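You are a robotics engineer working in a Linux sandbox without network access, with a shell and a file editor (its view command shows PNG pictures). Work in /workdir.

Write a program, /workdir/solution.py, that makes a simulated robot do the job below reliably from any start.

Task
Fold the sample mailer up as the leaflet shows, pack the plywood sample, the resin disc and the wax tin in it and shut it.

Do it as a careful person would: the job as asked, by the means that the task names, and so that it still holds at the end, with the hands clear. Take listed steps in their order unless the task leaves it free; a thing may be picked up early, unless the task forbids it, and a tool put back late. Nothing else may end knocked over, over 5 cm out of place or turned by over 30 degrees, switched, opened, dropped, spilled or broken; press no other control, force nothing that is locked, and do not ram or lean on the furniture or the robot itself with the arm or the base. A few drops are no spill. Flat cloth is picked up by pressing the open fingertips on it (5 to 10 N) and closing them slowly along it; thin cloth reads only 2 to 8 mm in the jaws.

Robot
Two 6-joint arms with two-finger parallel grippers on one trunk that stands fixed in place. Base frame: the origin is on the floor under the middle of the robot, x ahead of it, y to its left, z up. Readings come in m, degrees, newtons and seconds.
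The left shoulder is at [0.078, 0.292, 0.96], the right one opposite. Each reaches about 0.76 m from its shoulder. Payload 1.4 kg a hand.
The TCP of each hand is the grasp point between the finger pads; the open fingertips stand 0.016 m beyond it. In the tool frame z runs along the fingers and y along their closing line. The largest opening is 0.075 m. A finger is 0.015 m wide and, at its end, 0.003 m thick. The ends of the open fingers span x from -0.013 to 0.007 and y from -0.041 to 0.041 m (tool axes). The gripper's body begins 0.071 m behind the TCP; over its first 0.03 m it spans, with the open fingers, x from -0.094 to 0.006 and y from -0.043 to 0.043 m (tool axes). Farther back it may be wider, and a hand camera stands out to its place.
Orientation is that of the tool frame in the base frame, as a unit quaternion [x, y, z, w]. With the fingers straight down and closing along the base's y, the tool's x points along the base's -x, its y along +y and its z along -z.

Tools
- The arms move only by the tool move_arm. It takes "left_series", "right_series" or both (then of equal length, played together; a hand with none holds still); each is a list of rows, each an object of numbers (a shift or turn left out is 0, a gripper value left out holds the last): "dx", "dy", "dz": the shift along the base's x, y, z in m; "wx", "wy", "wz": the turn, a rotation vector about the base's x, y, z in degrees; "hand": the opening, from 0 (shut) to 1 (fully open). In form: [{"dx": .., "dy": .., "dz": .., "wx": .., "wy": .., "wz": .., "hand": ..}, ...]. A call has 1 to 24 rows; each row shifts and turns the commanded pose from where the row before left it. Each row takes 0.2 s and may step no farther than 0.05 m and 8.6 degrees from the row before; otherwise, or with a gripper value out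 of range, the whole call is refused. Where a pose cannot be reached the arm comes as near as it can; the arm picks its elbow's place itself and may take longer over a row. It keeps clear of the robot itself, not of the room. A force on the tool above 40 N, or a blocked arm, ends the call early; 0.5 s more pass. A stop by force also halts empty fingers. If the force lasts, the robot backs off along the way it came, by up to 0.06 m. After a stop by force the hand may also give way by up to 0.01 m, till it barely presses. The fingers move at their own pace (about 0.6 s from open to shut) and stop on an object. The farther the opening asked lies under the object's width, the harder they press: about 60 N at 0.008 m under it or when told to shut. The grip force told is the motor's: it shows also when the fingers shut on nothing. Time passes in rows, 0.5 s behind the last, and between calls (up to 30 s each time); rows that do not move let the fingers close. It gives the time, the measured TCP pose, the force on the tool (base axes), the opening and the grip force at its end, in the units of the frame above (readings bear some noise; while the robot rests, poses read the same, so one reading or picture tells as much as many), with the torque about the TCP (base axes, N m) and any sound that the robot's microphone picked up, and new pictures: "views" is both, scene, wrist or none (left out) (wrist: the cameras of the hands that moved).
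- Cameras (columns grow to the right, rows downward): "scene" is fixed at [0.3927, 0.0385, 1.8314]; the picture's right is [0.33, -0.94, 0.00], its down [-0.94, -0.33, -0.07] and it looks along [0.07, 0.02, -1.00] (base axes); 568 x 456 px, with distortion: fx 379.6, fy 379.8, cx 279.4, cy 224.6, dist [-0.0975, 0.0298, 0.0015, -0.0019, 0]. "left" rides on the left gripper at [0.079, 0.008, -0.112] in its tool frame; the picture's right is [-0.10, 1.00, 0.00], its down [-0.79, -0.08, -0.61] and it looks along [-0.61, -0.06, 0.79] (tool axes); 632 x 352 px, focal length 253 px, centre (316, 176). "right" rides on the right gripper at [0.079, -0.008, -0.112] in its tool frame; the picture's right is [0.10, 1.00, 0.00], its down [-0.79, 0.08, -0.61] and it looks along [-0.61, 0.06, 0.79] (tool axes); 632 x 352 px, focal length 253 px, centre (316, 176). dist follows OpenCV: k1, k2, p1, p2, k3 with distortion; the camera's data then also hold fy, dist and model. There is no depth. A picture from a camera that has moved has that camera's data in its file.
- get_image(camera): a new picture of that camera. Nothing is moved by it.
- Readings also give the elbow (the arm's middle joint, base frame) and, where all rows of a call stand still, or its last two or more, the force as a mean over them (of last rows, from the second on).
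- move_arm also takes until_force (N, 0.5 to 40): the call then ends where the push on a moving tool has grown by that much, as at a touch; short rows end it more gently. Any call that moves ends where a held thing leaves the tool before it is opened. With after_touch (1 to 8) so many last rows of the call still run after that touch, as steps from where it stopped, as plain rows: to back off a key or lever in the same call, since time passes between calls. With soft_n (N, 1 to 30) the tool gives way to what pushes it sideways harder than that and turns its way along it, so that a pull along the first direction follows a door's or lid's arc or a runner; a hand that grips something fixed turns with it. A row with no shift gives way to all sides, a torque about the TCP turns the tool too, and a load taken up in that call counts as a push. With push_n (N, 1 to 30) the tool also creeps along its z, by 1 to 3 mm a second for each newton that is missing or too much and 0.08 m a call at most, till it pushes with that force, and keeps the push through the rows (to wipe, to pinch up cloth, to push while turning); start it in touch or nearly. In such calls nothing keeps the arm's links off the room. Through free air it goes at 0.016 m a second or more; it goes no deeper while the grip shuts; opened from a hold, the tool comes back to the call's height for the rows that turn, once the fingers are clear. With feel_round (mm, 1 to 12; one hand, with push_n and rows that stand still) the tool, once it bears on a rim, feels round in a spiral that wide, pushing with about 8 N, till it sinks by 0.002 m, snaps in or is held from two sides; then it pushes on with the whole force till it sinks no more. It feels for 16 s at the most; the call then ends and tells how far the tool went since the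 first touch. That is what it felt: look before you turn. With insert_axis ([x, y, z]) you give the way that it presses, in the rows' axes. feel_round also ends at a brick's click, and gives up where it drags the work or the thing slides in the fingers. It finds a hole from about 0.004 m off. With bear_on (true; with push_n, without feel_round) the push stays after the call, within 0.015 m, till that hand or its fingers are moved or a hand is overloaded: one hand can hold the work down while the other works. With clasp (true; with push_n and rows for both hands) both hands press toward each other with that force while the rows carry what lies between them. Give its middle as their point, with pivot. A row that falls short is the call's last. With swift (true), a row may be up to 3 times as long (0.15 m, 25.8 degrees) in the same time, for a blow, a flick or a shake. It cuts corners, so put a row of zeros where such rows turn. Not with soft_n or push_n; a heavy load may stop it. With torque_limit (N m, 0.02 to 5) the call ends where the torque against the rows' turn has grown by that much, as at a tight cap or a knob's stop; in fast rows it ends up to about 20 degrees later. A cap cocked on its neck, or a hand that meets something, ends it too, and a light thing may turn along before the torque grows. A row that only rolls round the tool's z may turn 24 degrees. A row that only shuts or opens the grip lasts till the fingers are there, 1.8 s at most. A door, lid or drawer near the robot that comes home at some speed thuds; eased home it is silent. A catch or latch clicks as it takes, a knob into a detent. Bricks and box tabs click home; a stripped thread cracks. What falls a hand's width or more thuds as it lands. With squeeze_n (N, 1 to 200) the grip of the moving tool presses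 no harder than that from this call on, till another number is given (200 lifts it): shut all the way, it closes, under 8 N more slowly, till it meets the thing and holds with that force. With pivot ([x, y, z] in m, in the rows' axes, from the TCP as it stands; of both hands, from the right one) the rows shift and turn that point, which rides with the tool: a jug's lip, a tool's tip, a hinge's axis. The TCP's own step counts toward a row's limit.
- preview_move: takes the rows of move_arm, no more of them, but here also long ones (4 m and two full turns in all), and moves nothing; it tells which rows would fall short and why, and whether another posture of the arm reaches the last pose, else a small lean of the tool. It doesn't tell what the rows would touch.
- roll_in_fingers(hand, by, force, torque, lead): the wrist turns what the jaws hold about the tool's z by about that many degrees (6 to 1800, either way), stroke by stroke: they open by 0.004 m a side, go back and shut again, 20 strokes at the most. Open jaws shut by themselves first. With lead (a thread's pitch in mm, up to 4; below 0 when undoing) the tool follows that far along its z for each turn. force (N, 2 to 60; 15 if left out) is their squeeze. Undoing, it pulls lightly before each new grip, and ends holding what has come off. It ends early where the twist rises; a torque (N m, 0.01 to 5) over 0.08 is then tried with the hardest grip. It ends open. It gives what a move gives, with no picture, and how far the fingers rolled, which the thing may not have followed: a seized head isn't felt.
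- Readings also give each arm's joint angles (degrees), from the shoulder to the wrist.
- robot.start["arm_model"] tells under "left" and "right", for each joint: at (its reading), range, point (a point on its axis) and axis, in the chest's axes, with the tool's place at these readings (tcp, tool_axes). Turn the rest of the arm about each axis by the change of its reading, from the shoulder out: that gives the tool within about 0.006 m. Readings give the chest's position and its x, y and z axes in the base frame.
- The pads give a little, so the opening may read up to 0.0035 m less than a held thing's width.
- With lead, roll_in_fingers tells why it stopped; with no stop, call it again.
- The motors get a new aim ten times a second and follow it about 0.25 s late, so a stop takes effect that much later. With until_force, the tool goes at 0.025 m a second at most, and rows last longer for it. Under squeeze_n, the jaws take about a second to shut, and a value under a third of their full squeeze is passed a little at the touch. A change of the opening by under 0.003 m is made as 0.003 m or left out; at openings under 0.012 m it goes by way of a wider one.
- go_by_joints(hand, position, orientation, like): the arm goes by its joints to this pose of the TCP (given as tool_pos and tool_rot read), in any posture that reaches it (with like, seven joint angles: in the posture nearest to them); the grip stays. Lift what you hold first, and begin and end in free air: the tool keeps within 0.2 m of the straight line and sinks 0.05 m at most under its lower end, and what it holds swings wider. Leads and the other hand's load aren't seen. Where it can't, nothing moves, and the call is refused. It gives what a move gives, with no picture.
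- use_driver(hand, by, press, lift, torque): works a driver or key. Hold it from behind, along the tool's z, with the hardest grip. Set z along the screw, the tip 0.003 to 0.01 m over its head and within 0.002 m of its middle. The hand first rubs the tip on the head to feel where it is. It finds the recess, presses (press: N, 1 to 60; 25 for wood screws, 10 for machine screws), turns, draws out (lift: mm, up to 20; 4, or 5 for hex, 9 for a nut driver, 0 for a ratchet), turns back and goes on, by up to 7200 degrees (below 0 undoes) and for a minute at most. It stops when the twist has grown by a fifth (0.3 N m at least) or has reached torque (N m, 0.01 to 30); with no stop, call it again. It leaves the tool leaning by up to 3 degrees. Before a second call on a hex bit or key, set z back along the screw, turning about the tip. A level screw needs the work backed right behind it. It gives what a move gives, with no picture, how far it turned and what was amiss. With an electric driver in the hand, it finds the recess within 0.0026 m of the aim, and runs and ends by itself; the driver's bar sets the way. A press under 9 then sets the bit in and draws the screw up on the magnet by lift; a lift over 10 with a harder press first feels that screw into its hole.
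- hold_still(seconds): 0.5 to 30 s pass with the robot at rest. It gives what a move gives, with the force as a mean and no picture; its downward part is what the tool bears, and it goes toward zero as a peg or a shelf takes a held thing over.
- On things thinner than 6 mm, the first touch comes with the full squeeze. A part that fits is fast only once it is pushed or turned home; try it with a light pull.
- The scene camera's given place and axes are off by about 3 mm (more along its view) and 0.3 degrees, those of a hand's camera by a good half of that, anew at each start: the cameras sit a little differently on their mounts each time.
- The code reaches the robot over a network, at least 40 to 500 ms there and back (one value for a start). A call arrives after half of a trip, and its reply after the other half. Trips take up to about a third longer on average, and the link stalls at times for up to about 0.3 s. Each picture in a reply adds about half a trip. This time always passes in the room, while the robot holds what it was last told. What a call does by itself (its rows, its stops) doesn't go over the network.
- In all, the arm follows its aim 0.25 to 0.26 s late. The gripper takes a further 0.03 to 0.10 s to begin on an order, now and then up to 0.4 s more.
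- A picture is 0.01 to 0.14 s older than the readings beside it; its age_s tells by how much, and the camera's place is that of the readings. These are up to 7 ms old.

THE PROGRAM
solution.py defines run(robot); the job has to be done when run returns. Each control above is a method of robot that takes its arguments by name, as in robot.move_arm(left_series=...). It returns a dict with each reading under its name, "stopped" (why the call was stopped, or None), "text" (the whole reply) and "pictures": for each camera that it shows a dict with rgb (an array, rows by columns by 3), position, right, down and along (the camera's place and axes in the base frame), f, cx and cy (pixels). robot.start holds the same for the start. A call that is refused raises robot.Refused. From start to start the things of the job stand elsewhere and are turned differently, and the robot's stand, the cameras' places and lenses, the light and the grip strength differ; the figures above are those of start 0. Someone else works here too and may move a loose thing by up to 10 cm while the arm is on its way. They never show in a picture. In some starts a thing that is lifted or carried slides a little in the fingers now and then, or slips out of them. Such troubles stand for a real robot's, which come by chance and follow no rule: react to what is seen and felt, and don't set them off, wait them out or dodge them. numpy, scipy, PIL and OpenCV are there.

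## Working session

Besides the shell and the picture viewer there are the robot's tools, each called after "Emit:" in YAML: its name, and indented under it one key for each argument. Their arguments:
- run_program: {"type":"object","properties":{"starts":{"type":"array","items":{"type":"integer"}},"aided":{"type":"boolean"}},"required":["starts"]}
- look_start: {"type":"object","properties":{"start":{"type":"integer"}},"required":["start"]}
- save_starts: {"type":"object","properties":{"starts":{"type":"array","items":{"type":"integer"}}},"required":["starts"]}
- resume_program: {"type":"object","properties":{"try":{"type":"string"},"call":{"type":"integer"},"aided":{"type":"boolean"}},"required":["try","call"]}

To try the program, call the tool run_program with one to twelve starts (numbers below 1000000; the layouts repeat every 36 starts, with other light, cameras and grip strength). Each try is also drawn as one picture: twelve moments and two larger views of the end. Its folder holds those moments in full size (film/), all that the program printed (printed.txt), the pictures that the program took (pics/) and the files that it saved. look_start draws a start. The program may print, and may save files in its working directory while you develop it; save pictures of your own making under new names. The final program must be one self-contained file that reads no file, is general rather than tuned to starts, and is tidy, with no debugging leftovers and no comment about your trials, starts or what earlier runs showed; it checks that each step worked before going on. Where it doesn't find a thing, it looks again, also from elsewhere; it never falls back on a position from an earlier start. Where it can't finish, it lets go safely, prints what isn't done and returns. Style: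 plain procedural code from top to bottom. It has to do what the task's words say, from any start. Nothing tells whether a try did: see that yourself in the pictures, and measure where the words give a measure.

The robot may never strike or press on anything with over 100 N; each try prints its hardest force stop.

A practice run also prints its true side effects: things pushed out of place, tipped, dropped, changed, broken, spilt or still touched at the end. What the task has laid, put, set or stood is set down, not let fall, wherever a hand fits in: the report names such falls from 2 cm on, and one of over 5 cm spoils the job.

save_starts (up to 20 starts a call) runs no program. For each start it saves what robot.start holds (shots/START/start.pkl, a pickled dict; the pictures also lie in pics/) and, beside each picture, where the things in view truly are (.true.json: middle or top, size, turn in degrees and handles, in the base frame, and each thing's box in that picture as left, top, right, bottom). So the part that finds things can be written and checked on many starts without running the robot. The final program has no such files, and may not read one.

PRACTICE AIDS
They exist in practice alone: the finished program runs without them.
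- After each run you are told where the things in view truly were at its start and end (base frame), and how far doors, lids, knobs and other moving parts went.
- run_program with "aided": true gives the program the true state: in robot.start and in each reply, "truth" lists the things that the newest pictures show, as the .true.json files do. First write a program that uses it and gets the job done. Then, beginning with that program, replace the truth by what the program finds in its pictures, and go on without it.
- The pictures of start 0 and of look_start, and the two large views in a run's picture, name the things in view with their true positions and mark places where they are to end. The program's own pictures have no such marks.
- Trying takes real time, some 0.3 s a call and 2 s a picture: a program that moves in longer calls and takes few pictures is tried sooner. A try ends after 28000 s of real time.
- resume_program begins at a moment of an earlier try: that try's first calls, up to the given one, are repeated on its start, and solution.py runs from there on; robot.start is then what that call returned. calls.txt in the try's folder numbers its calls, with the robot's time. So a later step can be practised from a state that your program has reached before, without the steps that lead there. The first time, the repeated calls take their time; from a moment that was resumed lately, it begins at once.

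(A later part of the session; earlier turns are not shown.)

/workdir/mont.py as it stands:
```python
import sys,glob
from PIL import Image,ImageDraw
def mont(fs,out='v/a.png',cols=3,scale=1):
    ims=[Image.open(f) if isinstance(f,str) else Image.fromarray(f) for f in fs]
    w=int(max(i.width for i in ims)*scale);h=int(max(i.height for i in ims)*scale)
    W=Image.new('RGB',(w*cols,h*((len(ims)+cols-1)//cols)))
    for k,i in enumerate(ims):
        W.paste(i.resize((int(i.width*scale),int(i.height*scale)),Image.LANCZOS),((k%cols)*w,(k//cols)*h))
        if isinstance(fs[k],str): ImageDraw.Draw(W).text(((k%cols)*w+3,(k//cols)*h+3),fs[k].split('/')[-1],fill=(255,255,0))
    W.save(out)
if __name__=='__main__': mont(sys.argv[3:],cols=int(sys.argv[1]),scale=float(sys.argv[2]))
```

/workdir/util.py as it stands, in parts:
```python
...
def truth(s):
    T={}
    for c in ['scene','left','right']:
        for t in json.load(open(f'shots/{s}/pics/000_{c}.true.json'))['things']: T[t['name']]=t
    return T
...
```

```bash
cd /workdir && cat src/a_model.py src/b_see.py
```

```text
import cv2
import numpy as np
from scipy.spatial.transform import Rotation

# Lengths are in mm and angles in degrees. The mailer's own frame has its origin on the table under the middle of
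# the bottom panel, x along the box (left end negative), y towards the lid and z up.
TABLE = 740.0
CARD = 2.6
HANDS = ("left", "right")
SIDE = {"left": 1, "right": -1}
DOWN = np.diag([-1.0, 1.0, -1.0])
TIP = np.array([-1.0, 0.0, 16.0])
RANGE = np.array([[-148, 173], [-88, 118], [16, 175], [-88, 88], [2, 178], [-118, 118]], float)
S = {}


class Trouble(Exception):
    pass


def turn(vector):
    """Rotation matrix of a rotation vector."""
    angle = np.radians(np.sqrt(np.dot(vector, vector)))
    if angle < 1e-9:
        return np.eye(3)
    x, y, z = np.radians(vector) / angle
    k = np.array([[0, -z, y], [z, 0, -x], [-y, x, 0]])
    return np.eye(3) + np.sin(angle) * k + (1 - np.cos(angle)) * k @ k


def turn_between(a, b):
    return np.degrees(Rotation.from_matrix(b @ a.T).as_rotvec())


def wrap(angle):
    return (angle + 180) % 360 - 180


def sin(angle):
    return np.sin(np.radians(angle))


def cos(angle):
    return np.cos(np.radians(angle))


# ---------------------------------------------------------------- the arms

def forward(hand, q):
    """TCP position, tool axes, and a point and the axis of each joint."""
    s = SIDE[hand]
    points = np.array([[60, 0, 919], [80, 0, 960], [80, 0, 1224], [325, 0, 1284], [325, 0, 1210], [325, 0, 1175],
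                       [281, 0, 1043.7]]) + [0, 300 * s, 0]
    axes = np.array([[0, 0, -s], [0, 1, 0], [0, 1, 0], [0, 1, 0], [s, 0, 0], [0, 0, s]], float)
    tool = DOWN
    for j, angle in enumerate(q - np.array([0, 0, 90, 90, 90, 0])):
        r = turn(axes[j] * angle)
        points[j + 1:] = points[j] + (points[j + 1:] - points[j]) @ r.T
        axes[j + 1:] = axes[j + 1:] @ r.T
        tool = r @ tool
    return points[6], tool, points[:6], axes


def inverse(hand, position, tool):
    """Joint angles for a TCP pose; the elbow comes out under its range where the pose is too far away."""
    s = SIDE[hand]
    wrist = position - tool @ [44, 0, 166.3] - [60, 300 * s, 960]
    bearing = np.degrees(np.arctan2(wrist[1], wrist[0]))
    pitch, lean, roll = Rotation.from_matrix(turn([0, 0, -bearing]) @ tool @ DOWN).as_euler("YXZ", degrees=True)
    out, up = np.hypot(wrist[0], wrist[1]) + 74 * sin(pitch) - 20, wrist[2] + 74 * cos(pitch)
    bend = np.degrees(np.arccos(np.clip((out ** 2 + up ** 2 - 264 ** 2 - 252.24 ** 2) / (2 * 264 * 252.24), -1, 1)))
    shoulder = np.degrees(np.arctan2(out, up) - np.arctan2(252.24 * sin(bend), 264 + 252.24 * cos(bend)))
    elbow = bend + 13.76
    return np.array([-s * bearing, shoulder, elbow, 180 + pitch - shoulder - elbow, 90 + s * lean, s * roll])


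def hand_hulls(opening):
    """Convex pieces of the gripper, in the tool frame."""
    sections = [(16, -9, 3), (-12, -20, 7), (-60, -60, 24), (-71, -80, 24)]
    pieces = [np.array([[x, y, z] for x in (-94, 6) for y in (-45, 45) for z in (-71, -101)], float)]
    for s in (1, -1):
        for pair in (sections[:2], sections[1:]):
            pieces.append(np.array([[x, s * (opening / 2 + y), z] for z, back, thick in pair
                                    for x in (back, 6) for y in (0, thick)], float))
    return pieces


# ---------------------------------------------------------------- the mailer

def die_cut():
    """Each panel's parent, a point and the axis of its crease, and its outline when flat."""
    notch = [(-11 * cos(a), -104 + 11 * sin(a)) for a in range(0, 181, 30)]
    panels = {
        "bottom": (None, None, None, [(-98.2, -46.5), (98.2, -46.5), (98.2, 46.5), (-98.2, 46.5)]),
        "front": ("bottom", (0, -46.5), (-1, 0), [(-94.8, -104), *notch, (94.8, -104), (94.8, -46.5), (-94.8, -46.5)]),
        "back": ("bottom", (0, 46.5), (1, 0), [(-94.8, 46.5), (94.8, 46.5), (94.8, 104.5), (-94.8, 104.5)]),
        "lid": ("back", (0, 104.5), (1, 0), [(-87, 104.5), (87, 104.5), (87, 194.3), (-87, 194.3)]),
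        "flap": ("lid", (0, 194.3), (1, 0), [(-81, 194.3), (81, 194.3), (81, 226), (78, 236), (71, 243), (61, 246),
                                             (-61, 246), (-71, 243), (-78, 236), (-81, 226)])}
    ear = [(94.8, 50), (135.5, 50), (135.5, 87), (112, 102), (94.8, 102)]
    wing = [(87, 107), (100, 112), (113, 121), (126, 135), (135.5, 150), (135.5, 171), (87, 187)]
    for hand in HANDS:
        s = -SIDE[hand]
        for name, parent, crease, outline in [
                ("front ear", "front", 94.8, [(x, -y) for x, y in ear[::-1]]),
                ("back ear", "back", 94.8, ear),
                ("wing", "lid", 87, wing),
                ("outer", "bottom", 98.2, [(98.2, -47.5), (156.2, -47.5), (156.2, 47.5), (98.2, 47.5)]),
                ("top", hand + " outer", 156.2, [(156.2, -44), (163.1, -44), (163.1, 44), (156.2, 44)]),
                ("inner", hand + " top", 163.1, [(163.1, -43.5), (219, -41), (219, 41), (163.1, 43.5)])]:
            panels[hand + " " + name] = (parent, (s * crease, 0), (0, -s), [(s * x, y) for x, y in outline[::s]])
    return {name: (parent, point and np.array([*point, CARD / 2]), axis and np.array([*axis, 0.0]),
                   np.array([[x, y, CARD / 2] for x, y in outline]))
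            for name, (parent, point, axis, outline) in panels.items()}


PANELS = die_cut()
CREASES = list(PANELS)[1:]


def panel_frames(angles):
    """For each panel the turn and shift that take it from flat to folded, in the mailer's frame."""
    frames = {"bottom": (np.eye(3), np.zeros(3))}
    for name in CREASES:
        parent, point, axis, _ = PANELS[name]
        r, (above, shift) = turn(axis * angles.get(name, 0.0)), frames[parent]
        frames[name] = (above @ r, above @ (point - r @ point) + shift)
    return frames


def edge_samples():
    """Points along all panels' edges, the outward direction at each, and the panel's number."""
    points, normals, owners = [], [], []
    for k, (_, _, _, outline) in enumerate(PANELS.values()):
        for a, b in zip(outline, np.roll(outline, -1, 0)):
            length = np.linalg.norm(b - a)
            count = max(1, int(length / 4))
            for i in range(count):
                points.append(a + (b - a) * (i + 0.5) / count)
                normals.append(np.array([b[1] - a[1], a[0] - b[0], 0]) / length)
                owners.append(k)
    return np.array(points), np.array(normals), np.array(owners)


def carried_by(crease):
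    """Which panels move when this crease is bent."""
    names = {crease}
    for name in CREASES:
        if PANELS[name][0] in names:
            names.add(name)
    return np.array([name in names for name in PANELS])


EDGE, EDGE_NORMAL, EDGE_PANEL = edge_samples()
CARRIED = np.array([carried_by(name)[EDGE_PANEL] for name in CREASES])


# ---------------------------------------------------------------- seeing
# One state vector, with its covariance, holds the mailer's pose and creases, the offsets of each arm's joints, the
# errors of the cameras' mounts, and the play that is new in each picture. Every picture refines it.

POSE = slice(0, 3)
FOLDS = slice(3, 19)
OFFSETS = {"left": slice(19, 25), "right": slice(25, 31)}
MOUNT = {"left": slice(31, 37), "right": slice(37, 43), "scene": slice(43, 49)}
PLAY = slice(49, 55)


def start_state():
    spread = np.zeros(55)
    spread[POSE], spread[FOLDS], spread[PLAY] = (10, 10, 3), 0.3, (0.3, 0.3, 0.3, 0.6, 0.6, 0.6)
    spread[MOUNT["scene"]] = 0.3, 0.3, 0.3, 3, 3, 4
    for hand in HANDS:
        spread[OFFSETS[hand]] = 0.5, 0.5, 0.7, 2, 2, 2.5
        spread[MOUNT[hand]] = 0.2, 0.2, 0.2, 1.6, 1.6, 1.6
    S.update(x=np.zeros(55), cov=np.diag(spread ** 2), grey={})


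def folds():
    return dict(zip(CREASES, S["x"][FOLDS]))


def reset(index, value, spread):
    S["x"][index] = value
    S["cov"][index, :] = S["cov"][:, index] = 0
    S["cov"][index, index] = spread ** 2


def expect(angles, spread):
    """Says where creases should stand now, and how sure that is."""
    for name, angle in angles.items():
        reset(FOLDS.start + CREASES.index(name), angle, spread)


def may_have_slid(distance, angle):
    S["cov"][POSE, POSE] += np.diag([distance, distance, angle]) ** 2


def mailer_frame():
    x, y, yaw = S["x"][POSE]
    return turn([0, 0, yaw]), np.array([x, y, TABLE])


def joints(hand):
    return np.delete(np.array(S["reply"][hand + "_joint angles"], float), 2)


def read_pose(hand):
    reply = S["reply"]
    return np.array(reply[hand + "_tool_pos"]) * 1000, Rotation.from_quat(reply[hand + "_tool_rot"]).as_matrix()


def true_arm(hand):
    """The arm as it truly stands: its reading, put right by the joints' offsets."""
    position, tool = read_pose(hand)
    plain, plain_tool, _, _ = forward(hand, joints(hand))
    true, true_tool, points, axes = forward(hand, joints(hand) + S["x"][OFFSETS[hand]])
    return position + true - plain, true_tool @ plain_tool.T @ tool, points, axes


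def camera(name, picture):
    """Where the camera truly is, and the twists (state index, axis, point) by which the state moves it."""
    axes = np.array([picture["right"], picture["down"], picture["along"]], float).T
    place, mount, twists = np.array(picture["position"]) * 1000, S["x"][MOUNT[name]], []
    if name in HANDS:
        position, tool = read_pose(name)
        true, true_tool, points, joint_axes = true_arm(name)
        play = S["x"][PLAY]
        r = turn(play[:3]) @ true_tool @ tool.T
        place, axes = true + play[3:] + r @ (place - position), r @ axes
        twists += [(OFFSETS[name].start + j, joint_axes[j], points[j]) for j in range(6)]
        twists += [(PLAY.start + j, np.eye(3)[j % 3], true if j < 3 else None) for j in range(6)]
    twists += [(MOUNT[name].start + j, axes[:, j % 3], place if j < 3 else None) for j in range(6)]
    return {"place": place + axes @ mount[3:], "axes": axes @ turn(mount[:3]), "twists": twists,
            "f": np.array([picture["f"], picture.get("fy", picture["f"])]),
            "centre": np.array([picture["cx"], picture["cy"]]), "dist": picture.get("dist"),
            "shape": picture["rgb"].shape[:2]}


def project(cam, points):
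    local = (points - cam["place"]) @ cam["axes"]
    flat = local[..., :2] / np.maximum(local[..., 2:], 5.0)
    if cam["dist"] is not None:
        k1, k2, p1, p2, k3 = cam["dist"]
        x, y = flat[..., 0], flat[..., 1]
        r2 = np.minimum(x * x + y * y, 1.6)
        gain = 1 + k1 * r2 + k2 * r2 ** 2 + k3 * r2 ** 3
        flat = np.stack([x * gain + 2 * p1 * x * y + p2 * (r2 + 2 * x * x),
                         y * gain + p1 * (r2 + 2 * y * y) + 2 * p2 * x * y], -1)
    return flat * cam["f"] + cam["centre"]


def sample(image, pixels):
    pixels = np.clip(pixels, -9000, 9000).astype(np.float32)
    return cv2.remap(image, pixels[..., 0], pixels[..., 1], cv2.INTER_LINEAR, borderValue=np.nan)


def paint(mask, cam, points, convex=True):
    """Fills the picture of a polygon, or of a convex body, as far as it lies before the camera."""
    depth = (points - cam["place"]) @ cam["axes"][:, 2] - 10
    kept = []
    for i in range(len(points)):
        if depth[i] >= 0:
            kept.append(points[i])
        for j in range(i) if convex else [(i + 1) % len(points)]:
            if depth[i] * depth[j] < 0:
                kept.append(points[i] + (points[j] - points[i]) * depth[i] / (depth[i] - depth[j]))
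    if len(kept) > 2:
        pixels = np.round(np.clip(project(cam, np.array(kept)), -20000, 20000) * 4).astype(np.int32)
        cv2.fillPoly(mask, [cv2.convexHull(pixels) if convex else pixels], 1, shift=2)


def robot_mask(name, cam):
    """The pixels that the robot's own arms may cover."""
    mask = np.zeros(cam["shape"], np.uint8)
    ball = np.array([[x, y, z] for x in (-1, 0, 1) for y in (-1, 0, 1) for z in (-1, 0, 1) if (x + y + z) % 2], float)
    ball /= np.linalg.norm(ball, axis=1)[:, None]
    for hand in HANDS:
        position, tool, points, _ = true_arm(hand)
        for piece in hand_hulls(S["reply"][hand + "_opening"] * 1000):
            paint(mask, cam, position + (piece + (hand != name) * 3 * np.sign(piece - piece.mean(0))) @ tool.T)
        if hand != name:
            rods = [(points[1], points[2], 55), (points[2], points[3], 55), (points[3], points[4], 70),
                    (points[4], position + tool @ [-44, 0, -110], 50),
                    (position + tool @ [0, 0, -125], position + tool @ [85, 0, -118], 22)]
            for a, b, radius in rods:
                paint(mask, cam, np.vstack([a + radius * ball, b + radius * ball]))
    if name in HANDS:
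        mask[255:, 170:470] = 1
    else:
        paint(mask, cam, np.array([[x, y, z] for x in (-130, 125) for y in (-400, 400) for z in (860, 920)], float))
    return cv2.dilate(mask, np.ones((9, 9) if name in HANDS else (3, 3))) > 0


def tint(rgb):
    """How much redder than blue each pixel is: the same in light and in shade."""
    soft = cv2.GaussianBlur(rgb.astype(np.float32), (0, 0), 0.7)
    return np.log((soft[..., 0] + 2) / (soft[..., 2] + 2)), soft.max(-1)


def card_map(name, rgb, hidden):
    """1 on card, 0 on the grey table, NaN behind the robot."""
    colour, light = tint(rgb)
    if name not in S["grey"]:
        counts = np.histogram(colour[~hidden & (light > 50)], np.arange(-0.4, 1.4, 0.01))[0].astype(float)
        counts = cv2.GaussianBlur(counts[None], (0, 0), 2.5)[0]
        S["grey"][name] = -0.395 + 0.01 * np.argmax(counts[:-38] * counts[38:])
    card = np.clip((colour - S["grey"][name]) / 0.38, 0, 1).astype(np.float32)
    card[light < 18] = 0
    card[hidden] = np.nan
    return card


def outline(cam):
    """The points of the mailer's outline in this view: places, pixels, outward directions, sample numbers."""
    r, origin = mailer_frame()
    frames = [(r @ a, r @ b + origin) for a, b in panel_frames(folds()).values()]
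    mask = np.zeros(cam["shape"], np.uint8)
    for (a, b), (_, _, _, corners) in zip(frames, PANELS.values()):
        for face in (-CARD / 2, CARD / 2):
            paint(mask, cam, (corners + [0, 0, face]) @ a.T + b, convex=False)
    turns, shifts = np.array([a for a, _ in frames])[EDGE_PANEL], np.array([b for _, b in frames])[EDGE_PANEL]
    points = np.einsum("nij,nj->ni", turns, EDGE) + shifts
    outward, face = np.einsum("nij,nj->ni", turns, EDGE_NORMAL), turns[:, :, 2]
    pixels = project(cam, points)
    along = project(cam, points + np.cross(face, outward)) - pixels
    stride = np.linalg.norm(along, axis=1) + 1e-9
    normals = np.c_[along[:, 1], -along[:, 0]] / stride[:, None]
    normals *= np.sign(((project(cam, points + outward) - pixels) * normals).sum(1))[:, None]
    points = points + face * CARD / 2 * np.sign(((project(cam, points + face) - pixels) * normals).sum(1))[:, None]
    pixels = project(cam, points)
    beyond = sample(mask.astype(np.float32), pixels[:, None] + normals[:, None] * np.array([2.5, 5])[:, None])
    seen = np.flatnonzero((beyond.max(1) < 0.3) & ((points - cam["place"]) @ cam["axes"][:, 2] > 25) & (stride > 0.1))
    return points[seen], pixels[seen], normals[seen], seen


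def slopes(cam, points, pixels, normals, seen):
    """How far each outline point moves along its direction, in pixels, for each element of the state."""
    gradient = np.stack([((project(cam, points + 0.1 * e) - pixels) * normals).sum(1) / 0.1 for e in np.eye(3)], 1)
    r, origin = mailer_frame()
    frames = panel_frames(folds())
    table = np.zeros((len(points), len(S["x"])))
    table[:, :2] = gradient[:, :2]
    table[:, 2] = np.radians(np.cross(points - origin, gradient)[:, 2])
    for k, name in enumerate(CREASES):
        (a, b), (_, point, axis, _) = frames[name], PANELS[name]
        lever = points - origin - r @ (a @ point + b)
        table[:, FOLDS.start + k] = np.radians(np.cross(lever, gradient) @ (r @ a @ axis)) * CARRIED[k, seen]
    for index, axis, point in cam["twists"]:
        table[:, index] = -(gradient @ axis if point is None else np.radians(np.cross(points - point, gradient) @ axis))
    return table


def find_edges(card, pixels, normals, reach):
    """The nearest step from card to no card along each direction, within reach: its distance and strength."""
    steps = np.arange(-reach.max() - 2, reach.max() + 2.1, 0.5)
    profile = sample(card, pixels[:, None] + steps[None, :, None] * normals[:, None])
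    drop, steps = np.nan_to_num(profile[:, :-8] - profile[:, 8:]), steps[4:-4]
    best = (drop * (abs(steps) <= reach[:, None]) * (1 - 0.3 * abs(steps) / reach[:, None])).argmax(1)
    strength = drop[np.arange(len(best)), best] * (abs(steps[best]) <= reach)
    weight = np.clip(drop - 0.6 * strength[:, None], 0, 1) * (abs(np.arange(len(steps)) - best[:, None]) < 7)
    return (weight * steps).sum(1) / (weight.sum(1) + 1e-9), strength


def refine(name, picture, card, prior, reaches):
    """Fits the state to the picture's edges. Returns the information matrix and the matched share and count."""
    inverse_cov = np.linalg.inv(S["cov"])
    information, share, count = inverse_cov, 0.0, 0
    for limit in reaches:
        cam = camera(name, picture)
        points, pixels, normals, seen = outline(cam)
        if len(seen) < 8:
            return inverse_cov, 0.0, 0
        table = slopes(cam, points, pixels, normals, seen)
        reach = np.clip(2.5 * np.sqrt(((table @ S["cov"]) * table).sum(1)) + 2, 3, limit)
        gap, strength = find_edges(card, pixels, normals, reach)
        found, step = strength > 0.35, np.zeros(len(prior))
        for _ in range(4):
            weight = found * 0.3 / (1 + ((gap - table @ step) / np.maximum(0.8, reach / 4)) ** 2)
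            information = inverse_cov + table.T @ (table * weight[:, None])
            step = np.linalg.solve(information, table.T @ (weight * gap) + inverse_cov @ (prior - S["x"]))
        S["x"] = S["x"] + step
        visible = np.isfinite(sample(card, pixels[:, None] + normals[:, None] * np.array([-3, 3])[:, None]).sum(1))
        count = int((found & (abs(gap - table @ step) < 1.8)).sum())
        share = count / max(1, visible.sum())
    return information, share, count


def rough_aim(name, picture, card):
    """A first guess at a wrist's offsets, from a search for the turn that puts card inside the outline."""
    cam = camera(name, picture)
    points, pixels, normals, seen = outline(cam)
    table = slopes(cam, points, pixels, normals, seen)[:, OFFSETS[name]][:, 3:]
    guesses = np.stack(np.meshgrid(*[np.arange(-7, 7.1, 1.0)] * 3), -1).reshape(-1, 3)
    moved = pixels + (guesses @ table.T)[..., None] * normals
    score = np.nansum(sample(card, moved - 6 * normals) - sample(card, moved + 6 * normals), 1)
    S["x"][OFFSETS[name]][3:] += guesses[np.argmax(score - 0.2 * (guesses ** 2).sum(1))]


def use_picture(name, picture):
    """Refines the state from one picture; says which share of the outline in view lay where it should."""
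    first = name not in S["grey"]
    for j, spread in enumerate((0.3, 0.3, 0.3, 0.6, 0.6, 0.6)):
        reset(PLAY.start + j, 0.0, spread)
    card = card_map(name, picture["rgb"], robot_mask(name, camera(name, picture)))
    prior = S["x"].copy()
    if first and name in HANDS:
        rough_aim(name, picture, card)
    information, share, count = refine(name, picture, card, prior, (24, 18, 13, 9, 6, 4, 3, 3))
    if share < 0.5 or count < 20:
        S["x"] = prior
        if first:
            del S["grey"][name]
        return 0.0
    S["cov"] = np.linalg.inv(information)
    return share
```

```bash
cd /workdir && cat src/c_move.py src/z_debug.py dev.py util.py; ls *.py; ls runs
```

```text
# ---------------------------------------------------------------- moving
# A pose is (TCP position, tool axes, opening), truly, in the base frame.

def take(reply):
    S["reply"] = reply
    return reply


def command_for(hand, position, tool):
    """The pose to ask for so that the hand truly gets to this one."""
    q = inverse(hand, position, tool)
    return forward(hand, q - S["x"][OFFSETS[hand]])[:2]


def aimed(hand):
    """The true pose that the hand was last sent to."""
    position, tool, opening = S["sent"][hand]
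    return (*forward(hand, inverse(hand, position, tool) + S["x"][OFFSETS[hand]])[:2], opening)


def margin(hand, pose):
    """Degrees left to the nearest joint limit at this pose."""
    q = inverse(hand, pose[0], pose[1]) - S["x"][OFFSETS[hand]]
    return min((q - RANGE[:, 0]).min(), (RANGE[:, 1] - q).min())


def move(speed=150.0, **paths):
    """Takes one hand or both through their lists of poses, in step."""
    options = {key: paths.pop(key) for key in list(paths) if key not in HANDS}
    rows = {hand: [] for hand in paths}
    for k in range(max(len(path) for path in paths.values())):
        legs, count = {}, 1.0
        for hand, path in paths.items():
            position, tool, opening = path[min(k, len(path) - 1)]
            position, tool = command_for(hand, position, tool)
            shift, spin = position - S["sent"][hand][0], turn_between(S["sent"][hand][1], tool)
            count = max(count, np.linalg.norm(shift) / (0.2 * speed), np.linalg.norm(spin) / 8.4)
            legs[hand], S["sent"][hand] = (shift, spin, opening), (position, tool, opening)
        count = int(np.ceil(count - 1e-6))
        for hand, (shift, spin, opening) in legs.items():
            values = [*(shift / count / 1000), *(spin / count), min(1.0, opening / 75)]
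            rows[hand] += [dict(zip(("dx", "dy", "dz", "wx", "wy", "wz", "hand"), map(float, values)))] * count
    for first in range(0, max(len(series) for series in rows.values()), 24):
        reply = take(S["robot"].move_arm(**{hand + "_series": series[first:first + 24]
                                            for hand, series in rows.items()}, **options))
        if reply["stopped"] or "out of reach" in reply["text"]:
            for hand in paths:
                S["sent"][hand] = (*read_pose(hand), S["sent"][hand][2])
            return False
    return True


def held(heading, lean=0.0, toward=0.0):
    """Tool axes: the camera looks along heading, and the hand leans from upright towards a direction."""
    return turn([-lean * sin(toward), lean * cos(toward), 0]) @ turn([0, 0, heading]) @ DOWN


def at(hand, tip, tool, opening=0.0, finger=0):
    """A pose given in the mailer's frame as for the right hand, mirrored for the left.

    tip is the place of the middle between the fingertips, or, with finger, of the pad's end on that side."""
    position = np.array(tip, float) - tool @ (TIP + [0, finger * opening / 2, 0])
    if hand == "left":
        position, tool = position * [-1, 1, 1], np.diag([-1.0, 1, 1]) @ tool @ np.diag([1.0, -1, 1])
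    r, origin = mailer_frame()
    return origin + r @ position, r @ tool, opening


def tip_of(hand, finger=0):
    """Where the fingertip is now, in the terms of at()."""
    position, tool, _, _ = true_arm(hand)
    r, origin = mailer_frame()
    side = -SIDE[hand]
    tip = position + tool @ (TIP + [0, side * finger * S["reply"][hand + "_opening"] * 500, 0])
    return r.T @ (tip - origin) * [side, 1, 1]


def look(*names):
    """Takes new pictures and refines the state from them; returns the best share of outline that was matched."""
    best = 0.0
    for name in names:
        picture = S["robot"].get_image(camera=name)["pictures"][name]
        S["pictures"][name] = picture
        best = max(best, use_picture(name, picture))
    return best


# ==== development only
import pickle, copy, time, os
np.set_printoptions(precision=1, suppress=True, linewidth=220)
LOG=[]; T0=time.time()
SHORT={'front wall':'front','back wall':'back','lid':'lid','tuck flap':'flap'}
for _h in HANDS:
    SHORT.update({_h+' '+a:_h+' '+b for a,b in (('front ear','front ear'),('back ear','back ear'),('lid wing','wing'),('outer wall','outer'),('wall top','top'),('inner wall','inner'))})
def abbr(n): return ''.join(w[0] for w in n.split()).upper() if ' ' in n else n
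def truth_of(r):
    T={t['name']:t for t in (r.get('truth') or [])}
    return T,{SHORT[k[14:]]:t['now'] for k,t in T.items() if k[14:] in SHORT}
def say(tag,*hands,**kw):
    r=S['reply']; T,A=truth_of(r); m=T.get('sample mailer')
    print(f"#{S.get('n',0)} {r['time']:.0f}s/{time.time()-T0:.0f} {tag}",*[f"{h[0].upper()} {tip_of(h,kw.get('finger',0))} F{np.array(r[h+'_force'])} o{r[h+'_opening']*1000:.0f}" for h in hands],
          ' '.join(f"{abbr(k)}={A[k]:.0f}" for k in CREASES if k in A and abs(A[k])>=1), (f"M{np.array(m['centre'])*1000} {m['yaw']:.0f} t{m['tilt']}" if m else ''),flush=True)
def est(tag=''):
    sd=np.sqrt(np.diag(S['cov']))[FOLDS]
    print('   est',tag,S['x'][POSE],' '.join(f"{abbr(k)}={a:.0f}~{s:.0f}" for (k,a),s in zip(folds().items(),sd) if abs(a)>=2),flush=True)
_take=take
def take(reply):
    S['n']=S.get('n',0)+1
    extra=[x for x in reply['text'].split('\n') if not x.startswith(('left_','right_','time','chest')) and 'joints allow' not in x]
    if extra or reply['stopped']: print('   !!',S['n'],reply['stopped'],extra,flush=True)
    return _take(reply)
_use=use_picture
def use_picture(name,picture):
    S['n']=S.get('n',0)+1
    before=(S['x'].copy(),S['cov'].copy(),dict(S['grey']))
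    share=_use(name,picture)
    LOG.append(dict(n=S['n'],name=name,picture=picture,reply={k:v for k,v in S['reply'].items() if k!='pictures'},before=before,x=S['x'].copy(),share=share))
    if share<0.7: print('   pic',S['n'],name,round(share,2))
    return share
def checkpoint():
    pickle.dump({k:v for k,v in S.items() if k!='robot'},open(f"state_{S['n']}.pkl",'wb')); print('   checkpoint',S['n'],flush=True)
def restore(robot,path):
    S.update(pickle.load(open(path,'rb'))); S['robot']=robot; S['reply']=dict(S['reply'],**{k:v for k,v in robot.start.items() if k!='pictures'}) if 'left_tool_pos' in robot.start else S['reply']
def aided_start(robot):
    start_state(); S.update(robot=robot,reply=robot.start,pictures={},n=0)
    S['sent']={h:(*read_pose(h),75.0) for h in HANDS}
    m=truth_of(robot.start)[0]['sample mailer']
    for j,v in enumerate([m['centre'][0]*1000,m['centre'][1]*1000,m['yaw']]): reset(j,v,0.6)
def snap(*names):
    for n in names:
        r=S['robot'].get_image(camera=n); S['n']+=1
        if 'truth' in r: S['reply']=dict(S['reply'],truth=r['truth'])
def run(robot):
    try: experiment(robot)
    finally: pickle.dump(LOG,open('log.pkl','wb'))
import glob,pickle,sys,os,time
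from PIL import Image
exec(''.join(open(f).read() for f in sorted(glob.glob('/workdir/src/[a-y]_*.py'))))
np.set_printoptions(precision=1,suppress=True,linewidth=220)
from mont import mont
import util
from fit0 import true_pose
def overlay(name,pic,k=1):
    cam=camera(name,pic); im=pic['rgb'].copy(); m=robot_mask(name,cam); im[m]=im[m]*0.7+np.array([0,0,50])
    im=cv2.resize(im,None,fx=k,fy=k,interpolation=cv2.INTER_CUBIC)
    for u in outline(cam)[1]: cv2.circle(im,tuple(np.round((u+.5)*k-.5).astype(int)),1,(0,255,255),-1)
    return im
import json,pickle,numpy as np,cv2
from PIL import Image
def truth(s):
    T={}
    for c in ['scene','left','right']:
        for t in json.load(open(f'shots/{s}/pics/000_{c}.true.json'))['things']: T[t['name']]=t
    return T
def start(s): return pickle.load(open(f'shots/{s}/start.pkl','rb'))
def project(cam,P):
    P=np.asarray(P,float); d=P-np.array(cam['position'])
    z=d@np.array(cam['along']); x=d@np.array(cam['right'])/z; y=d@np.array(cam['down'])/z
    if cam.get('dist') is not None:
        k1,k2,p1,p2,k3=cam['dist']; r2=x*x+y*y; g=1+k1*r2+k2*r2**2+k3*r2**3
        x,y=x*g+2*p1*x*y+p2*(r2+2*x*x),y*g+p1*(r2+2*y*y)+2*p2*x*y
    return np.stack([cam['f']*x+cam['cx'],cam.get('fy',cam['f'])*y+cam['cy']],-1)
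def rect(cam,c,yaw,xr,yr,res,z=0.743):
    xs=np.arange(xr[0],xr[1],res); ys=np.arange(yr[1],yr[0],-res)
    X,Y=np.meshgrid(xs,ys); a=np.radians(yaw)
    P=np.stack([c[0]+X*np.cos(a)-Y*np.sin(a),c[1]+X*np.sin(a)+Y*np.cos(a),np.full_like(X,z)],-1)
    uv=project(cam,P).astype(np.float32)
    return cv2.remap(cam['rgb'],uv[...,0],uv[...,1],cv2.INTER_CUBIC)
dev.py
exp.py
fit0.py
fit1.py
geo.py
lib0.py
mont.py
solution.py
t1.py
util.py
003_start1
004_start1
004_start15
005_start15
006_start15
```

```bash
cd /workdir && cat exp.py; cat runs/006_start15/printed.txt | cut -c1-220; cat runs/006_start15/calls.txt | head -20 | cut -c1-200
```

```text
def experiment(robot):
    aided_start(robot)
    both=lambda *a,**k:{h:[at(h,*a,**k)] for h in HANDS}
    move(**both((150,0,120),held(100),0)); look('left','right')
    move(**both((140,0,50),held(180,10,0),0)); look('left','right')
    H=held(90,40,0)
    move(right=[at('right',(60,15,40),H),at('right',(60,15,10),H)]); look('right')
    move(right=[at('right',(60,15,-1),H)],speed=30); say('press','right'); checkpoint()
    for lean in (0,45,30,15):
        T=held(180,lean,270); f=1 if (T@[0,1,0])[1]<0 else -1
        op=0 if lean==0 else 30
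        P=lambda y,z:at('left',(45,y,z),T,op,f)
        y0=-111 if lean else -113
        move(left=[P(y0,40),P(y0,11)]); look('left'); say(f'LEAN {lean}','left',finger=f)
        move(left=[P(y0,-3)],speed=10,until_force=3); say('touch','left',finger=f)
        z0=tip_of('left',f)[2]
        move(left=[P(y0,z0),P(-104,z0)],speed=15); say('slide','left',finger=f)
        move(left=[P(-99,z0)],speed=15); say('push','left',finger=f)
        move(left=[P(-96,z0)],speed=15); say('push','left',finger=f)
        arc=lambda a,r:P(-46.5-r*cos(a),z0+r*sin(a))
        move(left=[arc(5,49.5)],speed=15); say('up5','left',finger=f)
        move(left=[arc(12,49.5)],speed=15); say('up12','left',finger=f)
        if lean!=15: move(left=[P(-120,12),P(-120,40)])
    snap('left')
    move(left=[arc(a,49) for a in (20,30)],speed=60); say('30','left',finger=f)
    for top in (45,70,90,110,130):
        move(left=[arc(a,48) for a in range(top-30,top+1,10)]*1,speed=60); say(f'arc {top}','left',finger=f)
        move(left=[arc(a,48) for a in range(top-10,top-51,-10) if a>5],speed=60); say(f'back','left',finger=f)
    take(robot.hold_still(seconds=5)); say('wait')
    snap('left')
#9 11s/15 press R [58.2 14.5  1.3] F[3.9 0.7 0.5] o0  M[393.  76. 741.] -89 t0
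   checkpoint 9
   pic 11 left 0.58
#11 13s/21 LEAN 0 L [  45.4 -112.4   10.5] F[ 0.4 -0.8  2.2] o0  M[394.  76. 741.] -89 t0
   !! 12 stopped in row 3 (left hand): the force on the tool changed by as much as was asked; the commanded pose now lies on the row's line, as far along as the tool got ["stopped in row 3 (left hand): the force on the t
#12 14s/23 touch L [  44.8 -113.8    8.2] F[0.3 0.1 0.2] o0  M[394.  76. 742.] -89 t0
#13 16s/26 slide L [  43.4 -102.7    9.6] F[-2.3 -0.2  0.7] o0  M[394.  76. 741.] -89 t0
#14 17s/28 push L [ 44.4 -97.8   8.4] F[-2.3  1.   1.1] o0  M[394.  76. 741.] -89 t0
#15 18s/30 push L [ 45.4 -95.4   7.4] F[-1.7  1.9  0.7] o0  M[394.  76. 741.] -89 t0
#16 19s/32 up5 L [ 45.5 -93.7  11.5] F[ 0.3 -2.1 -1.5] o0  M[394.  76. 741.] -89 t0
#17 21s/34 up12 L [ 45.1 -93.5  17.6] F[ 0.   0.1 -2.4] o0  M[394.  76. 741.] -89 t0
   !! 19 None ["left hand out of reach, approached as far as the arm can: row 7 (row 7: the arm would meet the robot's body; short by 0.01 m and 0.0 degrees)"]
#20 24s/42 LEAN 45 L [  45.5 -107.6   20. ] F[-0.4  0.4  2.9] o30  M[394.  76. 741.] -89 t0
#21 27s/47 touch L [  45.9 -107.1   20. ] F[-1.  -0.3  1.5] o30  M[394.  76. 741.] -89 t0
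#22 30s/53 slide L [ 47.7 -99.3  41.5] F[-1.4  1.1 -0.4] o30  M[394.  76. 741.] -89 t0
#23 31s/55 push L [ 47.5 -95.4  42.3] F[-1.7  0.3 -0.8] o30  M[394.  76. 741.] -89 t0
#24 32s/56 push L [ 47.3 -91.7  42.5] F[-1.3  0.5  1.5] o30  M[394.  76. 741.] -89 t0
#25 33s/58 up5 L [ 46.5 -91.3  46.3] F[-0.6 -0.6 -1.8] o30  M[394.  76. 741.] -89 t0
#26 34s/61 up12 L [ 46.4 -90.5  51.2] F[ 1.1 -2.3 -2.5] o30  M[394.  76. 741.] -89 t0
#29 37s/67 LEAN 30 L [  49.2 -108.    33.2] F[0.6 0.2 2.6] o30  M[394.  76. 741.] -89 t0
   !! 30 stopped in row 2 (left hand): the force on the tool changed by as much as was asked; the commanded pose now lies on the row's line, as far along as the tool got ["stopped in row 2 (left hand): the force on the t
#30 38s/69 touch L [  48.7 -107.6   31.9] F[-0.8  0.7 -1. ] o30  M[394.  76. 741.] -89 t0
#31 40s/71 slide L [  43.8 -102.3   33.4] F[-1.2  0.5  0.4] o30  M[394.  76. 741.] -89 t0
#32 41s/72 push L [ 44.3 -97.7  33.1] F[-2.1  0.6  1. ] o30  M[394.  76. 741.] -89 t0
#33 42s/73 push L [ 43.8 -94.7  32.5] F[-1.4  1.9  0.6] o30  M[394.  76. 741.] -89 t0
#34 43s/74 up5 L [ 44.  -94.5  36.6] F[-0.2 -0.8 -4. ] o30  M[394.  76. 741.] -89 t0
#35 44s/75 up12 L [ 43.9 -93.3  42.9] F[ 1.2 -3.3 -3.7] o30  M[394.  76. 741.] -89 t0
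#38 47s/80 LEAN 15 L [  44.  -108.9   14.1] F[-1.5  0.7  1.9] o30  M[394.  76. 741.] -89 t0
   !! 39 stopped in row 6 (left hand): the force on the tool changed by as much as was asked; the commanded pose now lies on the row's line, as far along as the tool got ["stopped in row 6 (left hand): the force on the t
#39 49s/82 touch L [  45.  -108.3    5.4] F[-0.2 -2.2  1.1] o30  M[394.  76. 741.] -89 t0
#40 50s/84 slide L [  42.5 -104.3    6.6] F[-1.5  0.9  0.5] o30  M[394.  76. 741.] -89 t0
#41 52s/86 push L [  43.3 -100.1    6.5] F[-1.7  1.1  1.6] o30  M[397.  76. 742.] -90 t0
#42 53s/89 push L [ 43.1 -97.3   5.4] F[-1.7  1.   1.1] o30  M[400.  76. 742.] -90 t0
#43 54s/90 up5 L [ 43.3 -96.3   9.4] F[-0.1 -0.1 -1.1] o30  M[401.  76. 742.] -90 t0
#44 55s/91 up12 L [ 43.4 -95.9  14.3] F[-1.2 -0.5 -2.4] o30  M[401.  76. 742.] -90 t0
#46 56s/93 30 L [ 44.  -89.7  30.2] F[ 0.5 -0.3 -2.1] o30  M[401.  76. 742.] -90 t0
#47 58s/95 arc 45 L [ 44.4 -81.4  38.3] F[-1.  -0.7 -2.2] o30  M[401.  76. 742.] -90 t0
#48 59s/97 back L [ 42.4 -94.2  18.8] F[-1.9  2.6  2.4] o30  M[401.  76. 742.] -90 t0
#49 61s/98 arc 70 L [ 43.3 -64.9  49.9] F[-2.5  1.8  0.3] o30  M[401.  76. 742.] -90 t0
#50 62s/100 back L [ 44.  -94.1  22.1] F[-0.8  1.1  2. ] o30  M[401.  76. 742.] -90 t0
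#51 64s/102 arc 90 L [ 44.3 -47.   52.5] F[-3.   1.2  0.6] o30  M[401.  76. 742.] -90 t0
#52 66s/104 back L [ 42.7 -85.   36.3] F[-0.8  2.7  2.6] o30  M[401.  76. 742.] -90 t0
#53 68s/105 arc 110 L [ 42.5 -32.4  50.7] F[-2.9  1.4  0.2] o30  M[401.  76. 742.] -90 t0
#54 70s/108 back L [ 42.4 -71.7  46.5] F[ 1.7 -0.2  0.1] o30  M[401.  76. 742.] -90 t0
#55 72s/109 arc 130 L [ 43.3 -15.8  42.6] F[-1.6  0.5  0.8] o30  M[401.  76. 742.] -90 t0
#56 73s/111 back L [ 43.5 -55.1  51.3] F[ 2.3 -1.9 -0.2] o30  M[401.  76. 742.] -90 t0
#57 79s/116 wait  M[401.  76. 742.] -90 t0
1 1.5 s move_arm
2 1.7 s get_image
3 2.1 s get_image
4 5.0 s move_arm
5 5.2 s get_image
6 5.5 s get_image
7 9.1 s move_arm
8 9.3 s get_image
9 10.6 s move_arm
10 12.7 s move_arm
11 12.9 s get_image
12 14.3 s move_arm
13 16.0 s move_arm
14 17.1 s move_arm
15 18.2 s move_arm
16 19.3 s move_arm
17 20.6 s move_arm
18 21.7 s move_arm
19 23.8 s move_arm
20 24.0 s get_image
```

View /workdir/start0/pics/000_scene.png

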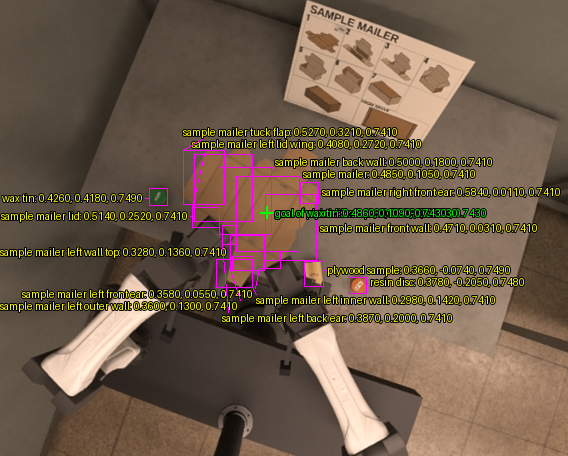

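```bash
cd /workdir && ls v pics runs/006_start15 runs/006_start15/film runs/006_start15/pics; python3 -c "
import util,json
T=util.truth(15)
for k,v in T.items(): print(k, json.dumps(v)[:400])
"
```

```text
pics:

runs/006_start15:
calls.txt
film
film.png
log.pkl
pics
printed.txt
solution.py
state_9.pkl

runs/006_start15/film:
00_0s.png
01_5s.png
02_16s.png
03_22s.png
04_27s.png
05_38s.png
06_44s.png
07_56s.png
08_62s.png
09_68s.png
10_79s.png
11_79s.png

runs/006_start15/pics:
000_left.json
000_left.png
000_right.json
000_right.png
000_scene.json
000_scene.png
002_left.json
002_left.png
003_right.json
003_right.png
006_left.json
006_left.png
007_right.json
007_right.png
009_right.json
009_right.png
013_left.json
013_left.png
024_left.json
024_left.png
035_left.json
035_left.png
046_left.json
046_left.png
054_left.json
054_left.png
072_left.json
072_left.png

v:
a.png
b.png
blank.npy
m0.png
m1.png
m2.png
m3.png
ri.npy
sample mailer {"name": "sample mailer", "centre": [0.393, 0.075, 0.741], "size": [0.196, 0.093, 0.003], "yaw": -89.0, "tilt": 0, "foot_top_z": [0.74, 0.743], "box": [333, 81, 491, 154]}
plywood sample {"name": "plywood sample", "centre": [0.452, -0.227, 0.749], "size": [0.045, 0.07, 0.018], "yaw": -45.0, "tilt": 0, "foot_top_z": [0.74, 0.758], "box": [156, 111, 222, 167]}
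sample mailer inside {"name": "sample mailer inside", "top": [0.397, 0.075, 0.743], "size": [0.152, 0.066], "yaw": -89.0}
resin disc {"name": "resin disc", "centre": [0.531, -0.104, 0.748], "size": [0.044, 0.042, 0.016], "yaw": 92.0, "tilt": 0, "foot_top_z": [0.74, 0.756], "box": [263, 175, 291, 199]}
wax tin {"name": "wax tin", "centre": [0.273, 0.337, 0.749], "size": [0.048, 0.046, 0.018], "yaw": 83.0, "tilt": 0, "foot_top_z": [0.74, 0.758], "box": [628, 55, 632, 71]}
sample mailer right front ear {"name": "sample mailer right front ear", "centre": [0.32, -0.041, 0.741], "handles": [[0.324, -0.055, 0.741]], "moves": "turns", "axis": [-1.0, -0.01, 0.0], "pivot": [0.318, -0.021, 0.741], "now": -0.0, "shut_open": [90.0, 0.0], "box": [314, 31, 356, 79]}
sample mailer left front ear {"name": "sample mailer left front ear", "centre": [0.318, 0.189, 0.741], "handles": [[0.322, 0.204, 0.741]], "moves": "turns", "axis": [1.0, 0.01, 0.0], "pivot": [0.316, 0.169, 0.741], "now": -0.0, "shut_open": [90.0, 0.0], "box": [490, 50, 539, 97]}
sample mailer left outer wall {"name": "sample mailer left outer wall", "centre": [0.392, 0.202, 0.741], "moves": "turns", "axis": [1.0, 0.01, 0.0], "pivot": [0.392, 0.173, 0.741], "now": -0.0, "shut_open": [90.0, 0.0], "box": [458, 95, 533, 158]}
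sample mailer right outer wall {"name": "sample mailer right outer wall", "centre": [0.394, -0.053, 0.741], "moves": "turns", "axis": [-1.0, -0.01, 0.0], "pivot": [0.394, -0.023, 0.741], "now": -0.0, "shut_open": [90.0, 0.0], "box": [293, 75, 344, 145]}
sample mailer right wall top {"name": "sample mailer right wall top", "centre": [0.395, -0.085, 0.741], "moves": "turns", "axis": [-1.0, -0.01, 0.0], "pivot": [0.395, -0.081, 0.741], "now": -0.0, "shut_open": [90.0, 0.0], "box": [290, 78, 297, 140]}
sample mailer left wall top {"name": "sample mailer left wall top", "centre": [0.392, 0.235, 0.741], "moves": "turns", "axis": [1.0, 0.01, 0.0], "pivot": [0.392, 0.231, 0.741], "now": -0.0, "shut_open": [90.0, 0.0], "box": [494, 102, 535, 156]}
sample mailer right inner wall {"name": "sample mailer right inner wall", "centre": [0.395, -0.116, 0.741], "handles": [[0.395, -0.137, 0.741]], "moves": "turns", "axis": [-1.0, -0.01, 0.0], "pivot": [0.395, -0.088, 0.741], "now": -0.0, "shut_open": [90.0, 0.0], "box": [246, 76, 292, 139]}
sample mailer front wall {"name": "sample mailer front wall", "centre": [0.318, 0.074, 0.741], "moves": "turns", "axis": [-0.01, 1.0, 0.0], "pivot": [0.347, 0.074, 0.741], "now": 0.0, "shut_open": [90.0, 0.0], "box": [346, 29, 516, 96]}
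sample mailer left inner wall {"name": "sample mailer left inner wall", "centre": [0.391, 0.266, 0.741], "handles": [[0.391, 0.287, 0.741]], "moves": "turns", "axis": [1.0, 0.01, 0.0], "pivot": [0.391, 0.238, 0.741], "now": -0.0, "shut_open": [90.0, 0.0], "box": [498, 102, 571, 157]}
sample mailer left back ear {"name": "sample mailer left back ear", "centre": [0.466, 0.191, 0.741], "handles": [[0.462, 0.205, 0.741]], "moves": "turns", "axis": [1.0, 0.01, 0.0], "pivot": [0.468, 0.171, 0.741], "now": 0.0, "shut_open": [90.0, 0.0], "box": [441, 155, 479, 181]}
sample mailer back wall {"name": "sample mailer back wall", "centre": [0.469, 0.076, 0.741], "moves": "turns", "axis": [0.01, -1.0, 0.0], "pivot": [0.44, 0.075, 0.741], "now": -0.0, "shut_open": [90.0, 0.0], "box": [329, 144, 456, 182]}
```

View /workdir/runs/006_start15/film/07_56s.png

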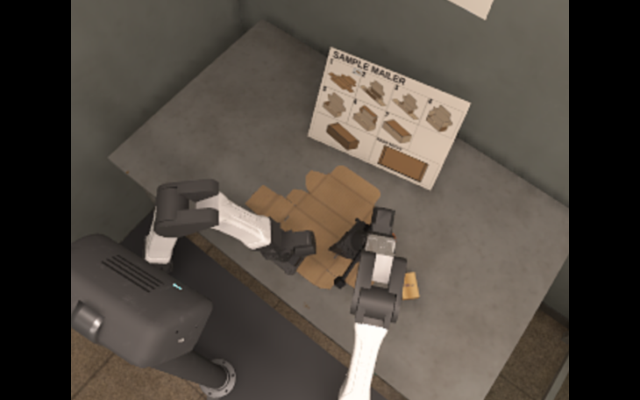

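```bash
cd /workdir && python3 - <<'E'
import util,json
for s in range(36):
    T=util.truth(s)
    m=T['sample mailer']
    f=lambda n: tuple(int(v*1000) for v in T[n]['centre'][:2]) if n in T else None
    print(s,f('sample mailer'),m['yaw'],f('plywood sample'),f('resin disc'),f('wax tin'),[ (k,v['centre'],v.get('yaw')) for k,v in T.items() if 'leaf' in k or 'board' in k][:1])
T=util.truth(0)
for k,v in T.items():
    if 'sample mailer ' not in k or 'lid' in k or 'flap' in k: print(k,json.dumps(v)[:330])
E
python3 mont.py 6 0.5 shots/{0..17}/pics/000_scene.png
```

```text
0 (485, 105) -11.0 (366, -74) (378, -205) (426, 418) []
1 (420, 87) -91.0 (500, -90) (323, -116) (495, 360) []
2 (434, 43) 145.0 (482, -216) (543, -298) (396, 320) []
3 (315, 242) -143.0 (308, -160) (554, 16) (340, 456) []
4 (355, 135) -102.0 (463, -236) (385, -92) (328, 432) []
5 (472, -44) -69.0 (647, -245) (371, -272) (526, 275) []
6 (434, 168) -115.0 (483, -231) (453, -59) (508, 465) []
7 (392, 149) 164.0 (346, -206) (506, -222) (302, 323) []
8 (445, 69) 40.0 (393, -259) (488, -186) (483, 430) []
9 (448, 101) -99.0 (486, -219) (349, -80) (432, 445) []
10 (499, 103) 24.0 (321, -169) (443, -191) (509, 484) []
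11 (270, 80) -65.0 (373, -242) (564, -9) (357, 343) []
12 (410, 75) -158.0 (284, -331) (325, -234) (298, 228) []
13 (384, 75) -78.0 (401, -325) (643, -57) (464, 295) []
14 (392, 31) -15.0 (258, -121) (347, -128) (319, 360) []
15 (393, 75) -89.0 (452, -227) (531, -104) (273, 337) []
16 (340, 67) 134.0 (381, -150) (481, -192) (302, 326) []
17 (541, 167) 113.0 (544, -222) (579, -127) (481, 420) []
18 (422, 82) -45.0 (304, -176) (402, -172) (310, 343) []
19 (374, 14) -62.0 (359, -231) (596, -116) (599, 298) []
20 (457, 90) -173.0 (303, -169) (253, -94) (316, 389) []
21 (375, 155) 88.0 (468, -105) (535, -206) (272, 456) []
22 (457, 131) -131.0 (496, -246) (603, -153) (393, 393) []
23 (416, 91) -86.0 (376, -173) (436, -302) (250, 316) []
24 (365, 74) -101.0 (468, -169) (562, -133) (417, 427) []
25 (485, 85) -124.0 (451, -179) (324, -281) (370, 357) []
26 (431, 157) -117.0 (293, -169) (413, -153) (345, 452) []
27 (358, 69) 104.0 (393, -270) (278, -392) (223, 306) []
28 (559, 89) 81.0 (400, -311) (256, 12) (319, 415) []
29 (398, -69) 20.0 (451, -318) (558, -273) (326, 298) []
30 (362, 96) -79.0 (400, -255) (489, -114) (237, 300) []
31 (402, 49) -43.0 (529, -174) (420, -160) (400, 371) []
32 (399, 161) -78.0 (448, -187) (569, -98) (544, 437) []
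33 (399, 128) -70.0 (455, -244) (412, -139) (368, 415) []
34 (335, 129) -105.0 (350, -168) (458, -176) (410, 427) []
35 (571, 182) 110.0 (702, -190) (579, -193) (532, 460) []
sample mailer {"name": "sample mailer", "centre": [0.485, 0.105, 0.741], "size": [0.196, 0.093, 0.003], "yaw": -11.0, "tilt": 0, "foot_top_z": [0.74, 0.743], "box": [329, 149, 431, 240]}
plywood sample {"name": "plywood sample", "centre": [0.366, -0.074, 0.749], "size": [0.045, 0.07, 0.018], "yaw": -64.0, "tilt": 0, "foot_top_z": [0.74, 0.758], "box": [250, 98, 301, 156]}
resin disc {"name": "resin disc", "centre": [0.378, -0.205, 0.748], "size": [0.044, 0.042, 0.016], "yaw": -20.0, "tilt": 0, "foot_top_z": [0.74, 0.756], "box": [161, 105, 199, 138]}
wax tin {"name": "wax tin", "centre": [0.426, 0.418, 0.749], "size": [0.048, 0.046, 0.018], "yaw": 174.0, "tilt": 0, "foot_top_z": [0.74, 0.758], "box": [541, 189, 579, 214]}
sample mailer left lid wing {"name": "sample mailer left lid wing", "centre": [0.408, 0.272, 0.741], "handles": [[0.39, 0.285, 0.741]], "moves": "turns", "axis": [0.19, 0.98, 0.0], "pivot": [0.428, 0.267, 0.741], "now": 0.0, "shut_open": [90.0, 0.0], "box": [457, 166, 510, 195]}
sample mailer lid {"name": "sample mailer lid", "centre": [0.514, 0.252, 0.741], "moves": "turns", "axis": [0.98, -0.19, 0.0], "pivot": [0.505, 0.208, 0.741], "now": -0.0, "shut_open": [90.0, 0.0], "box": [439, 182, 498, 225]}
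sample mailer tuck flap {"name": "sample mailer tuck flap", "centre": [0.527, 0.321, 0.741], "handles": [[0.531, 0.338, 0.741]], "moves": "turns", "axis": [0.98, -0.19, 0.0], "pivot": [0.522, 0.296, 0.741], "now": -0.0, "shut_open": [90.0, 0.0], "box": [465, 198, 513, 238]}
```

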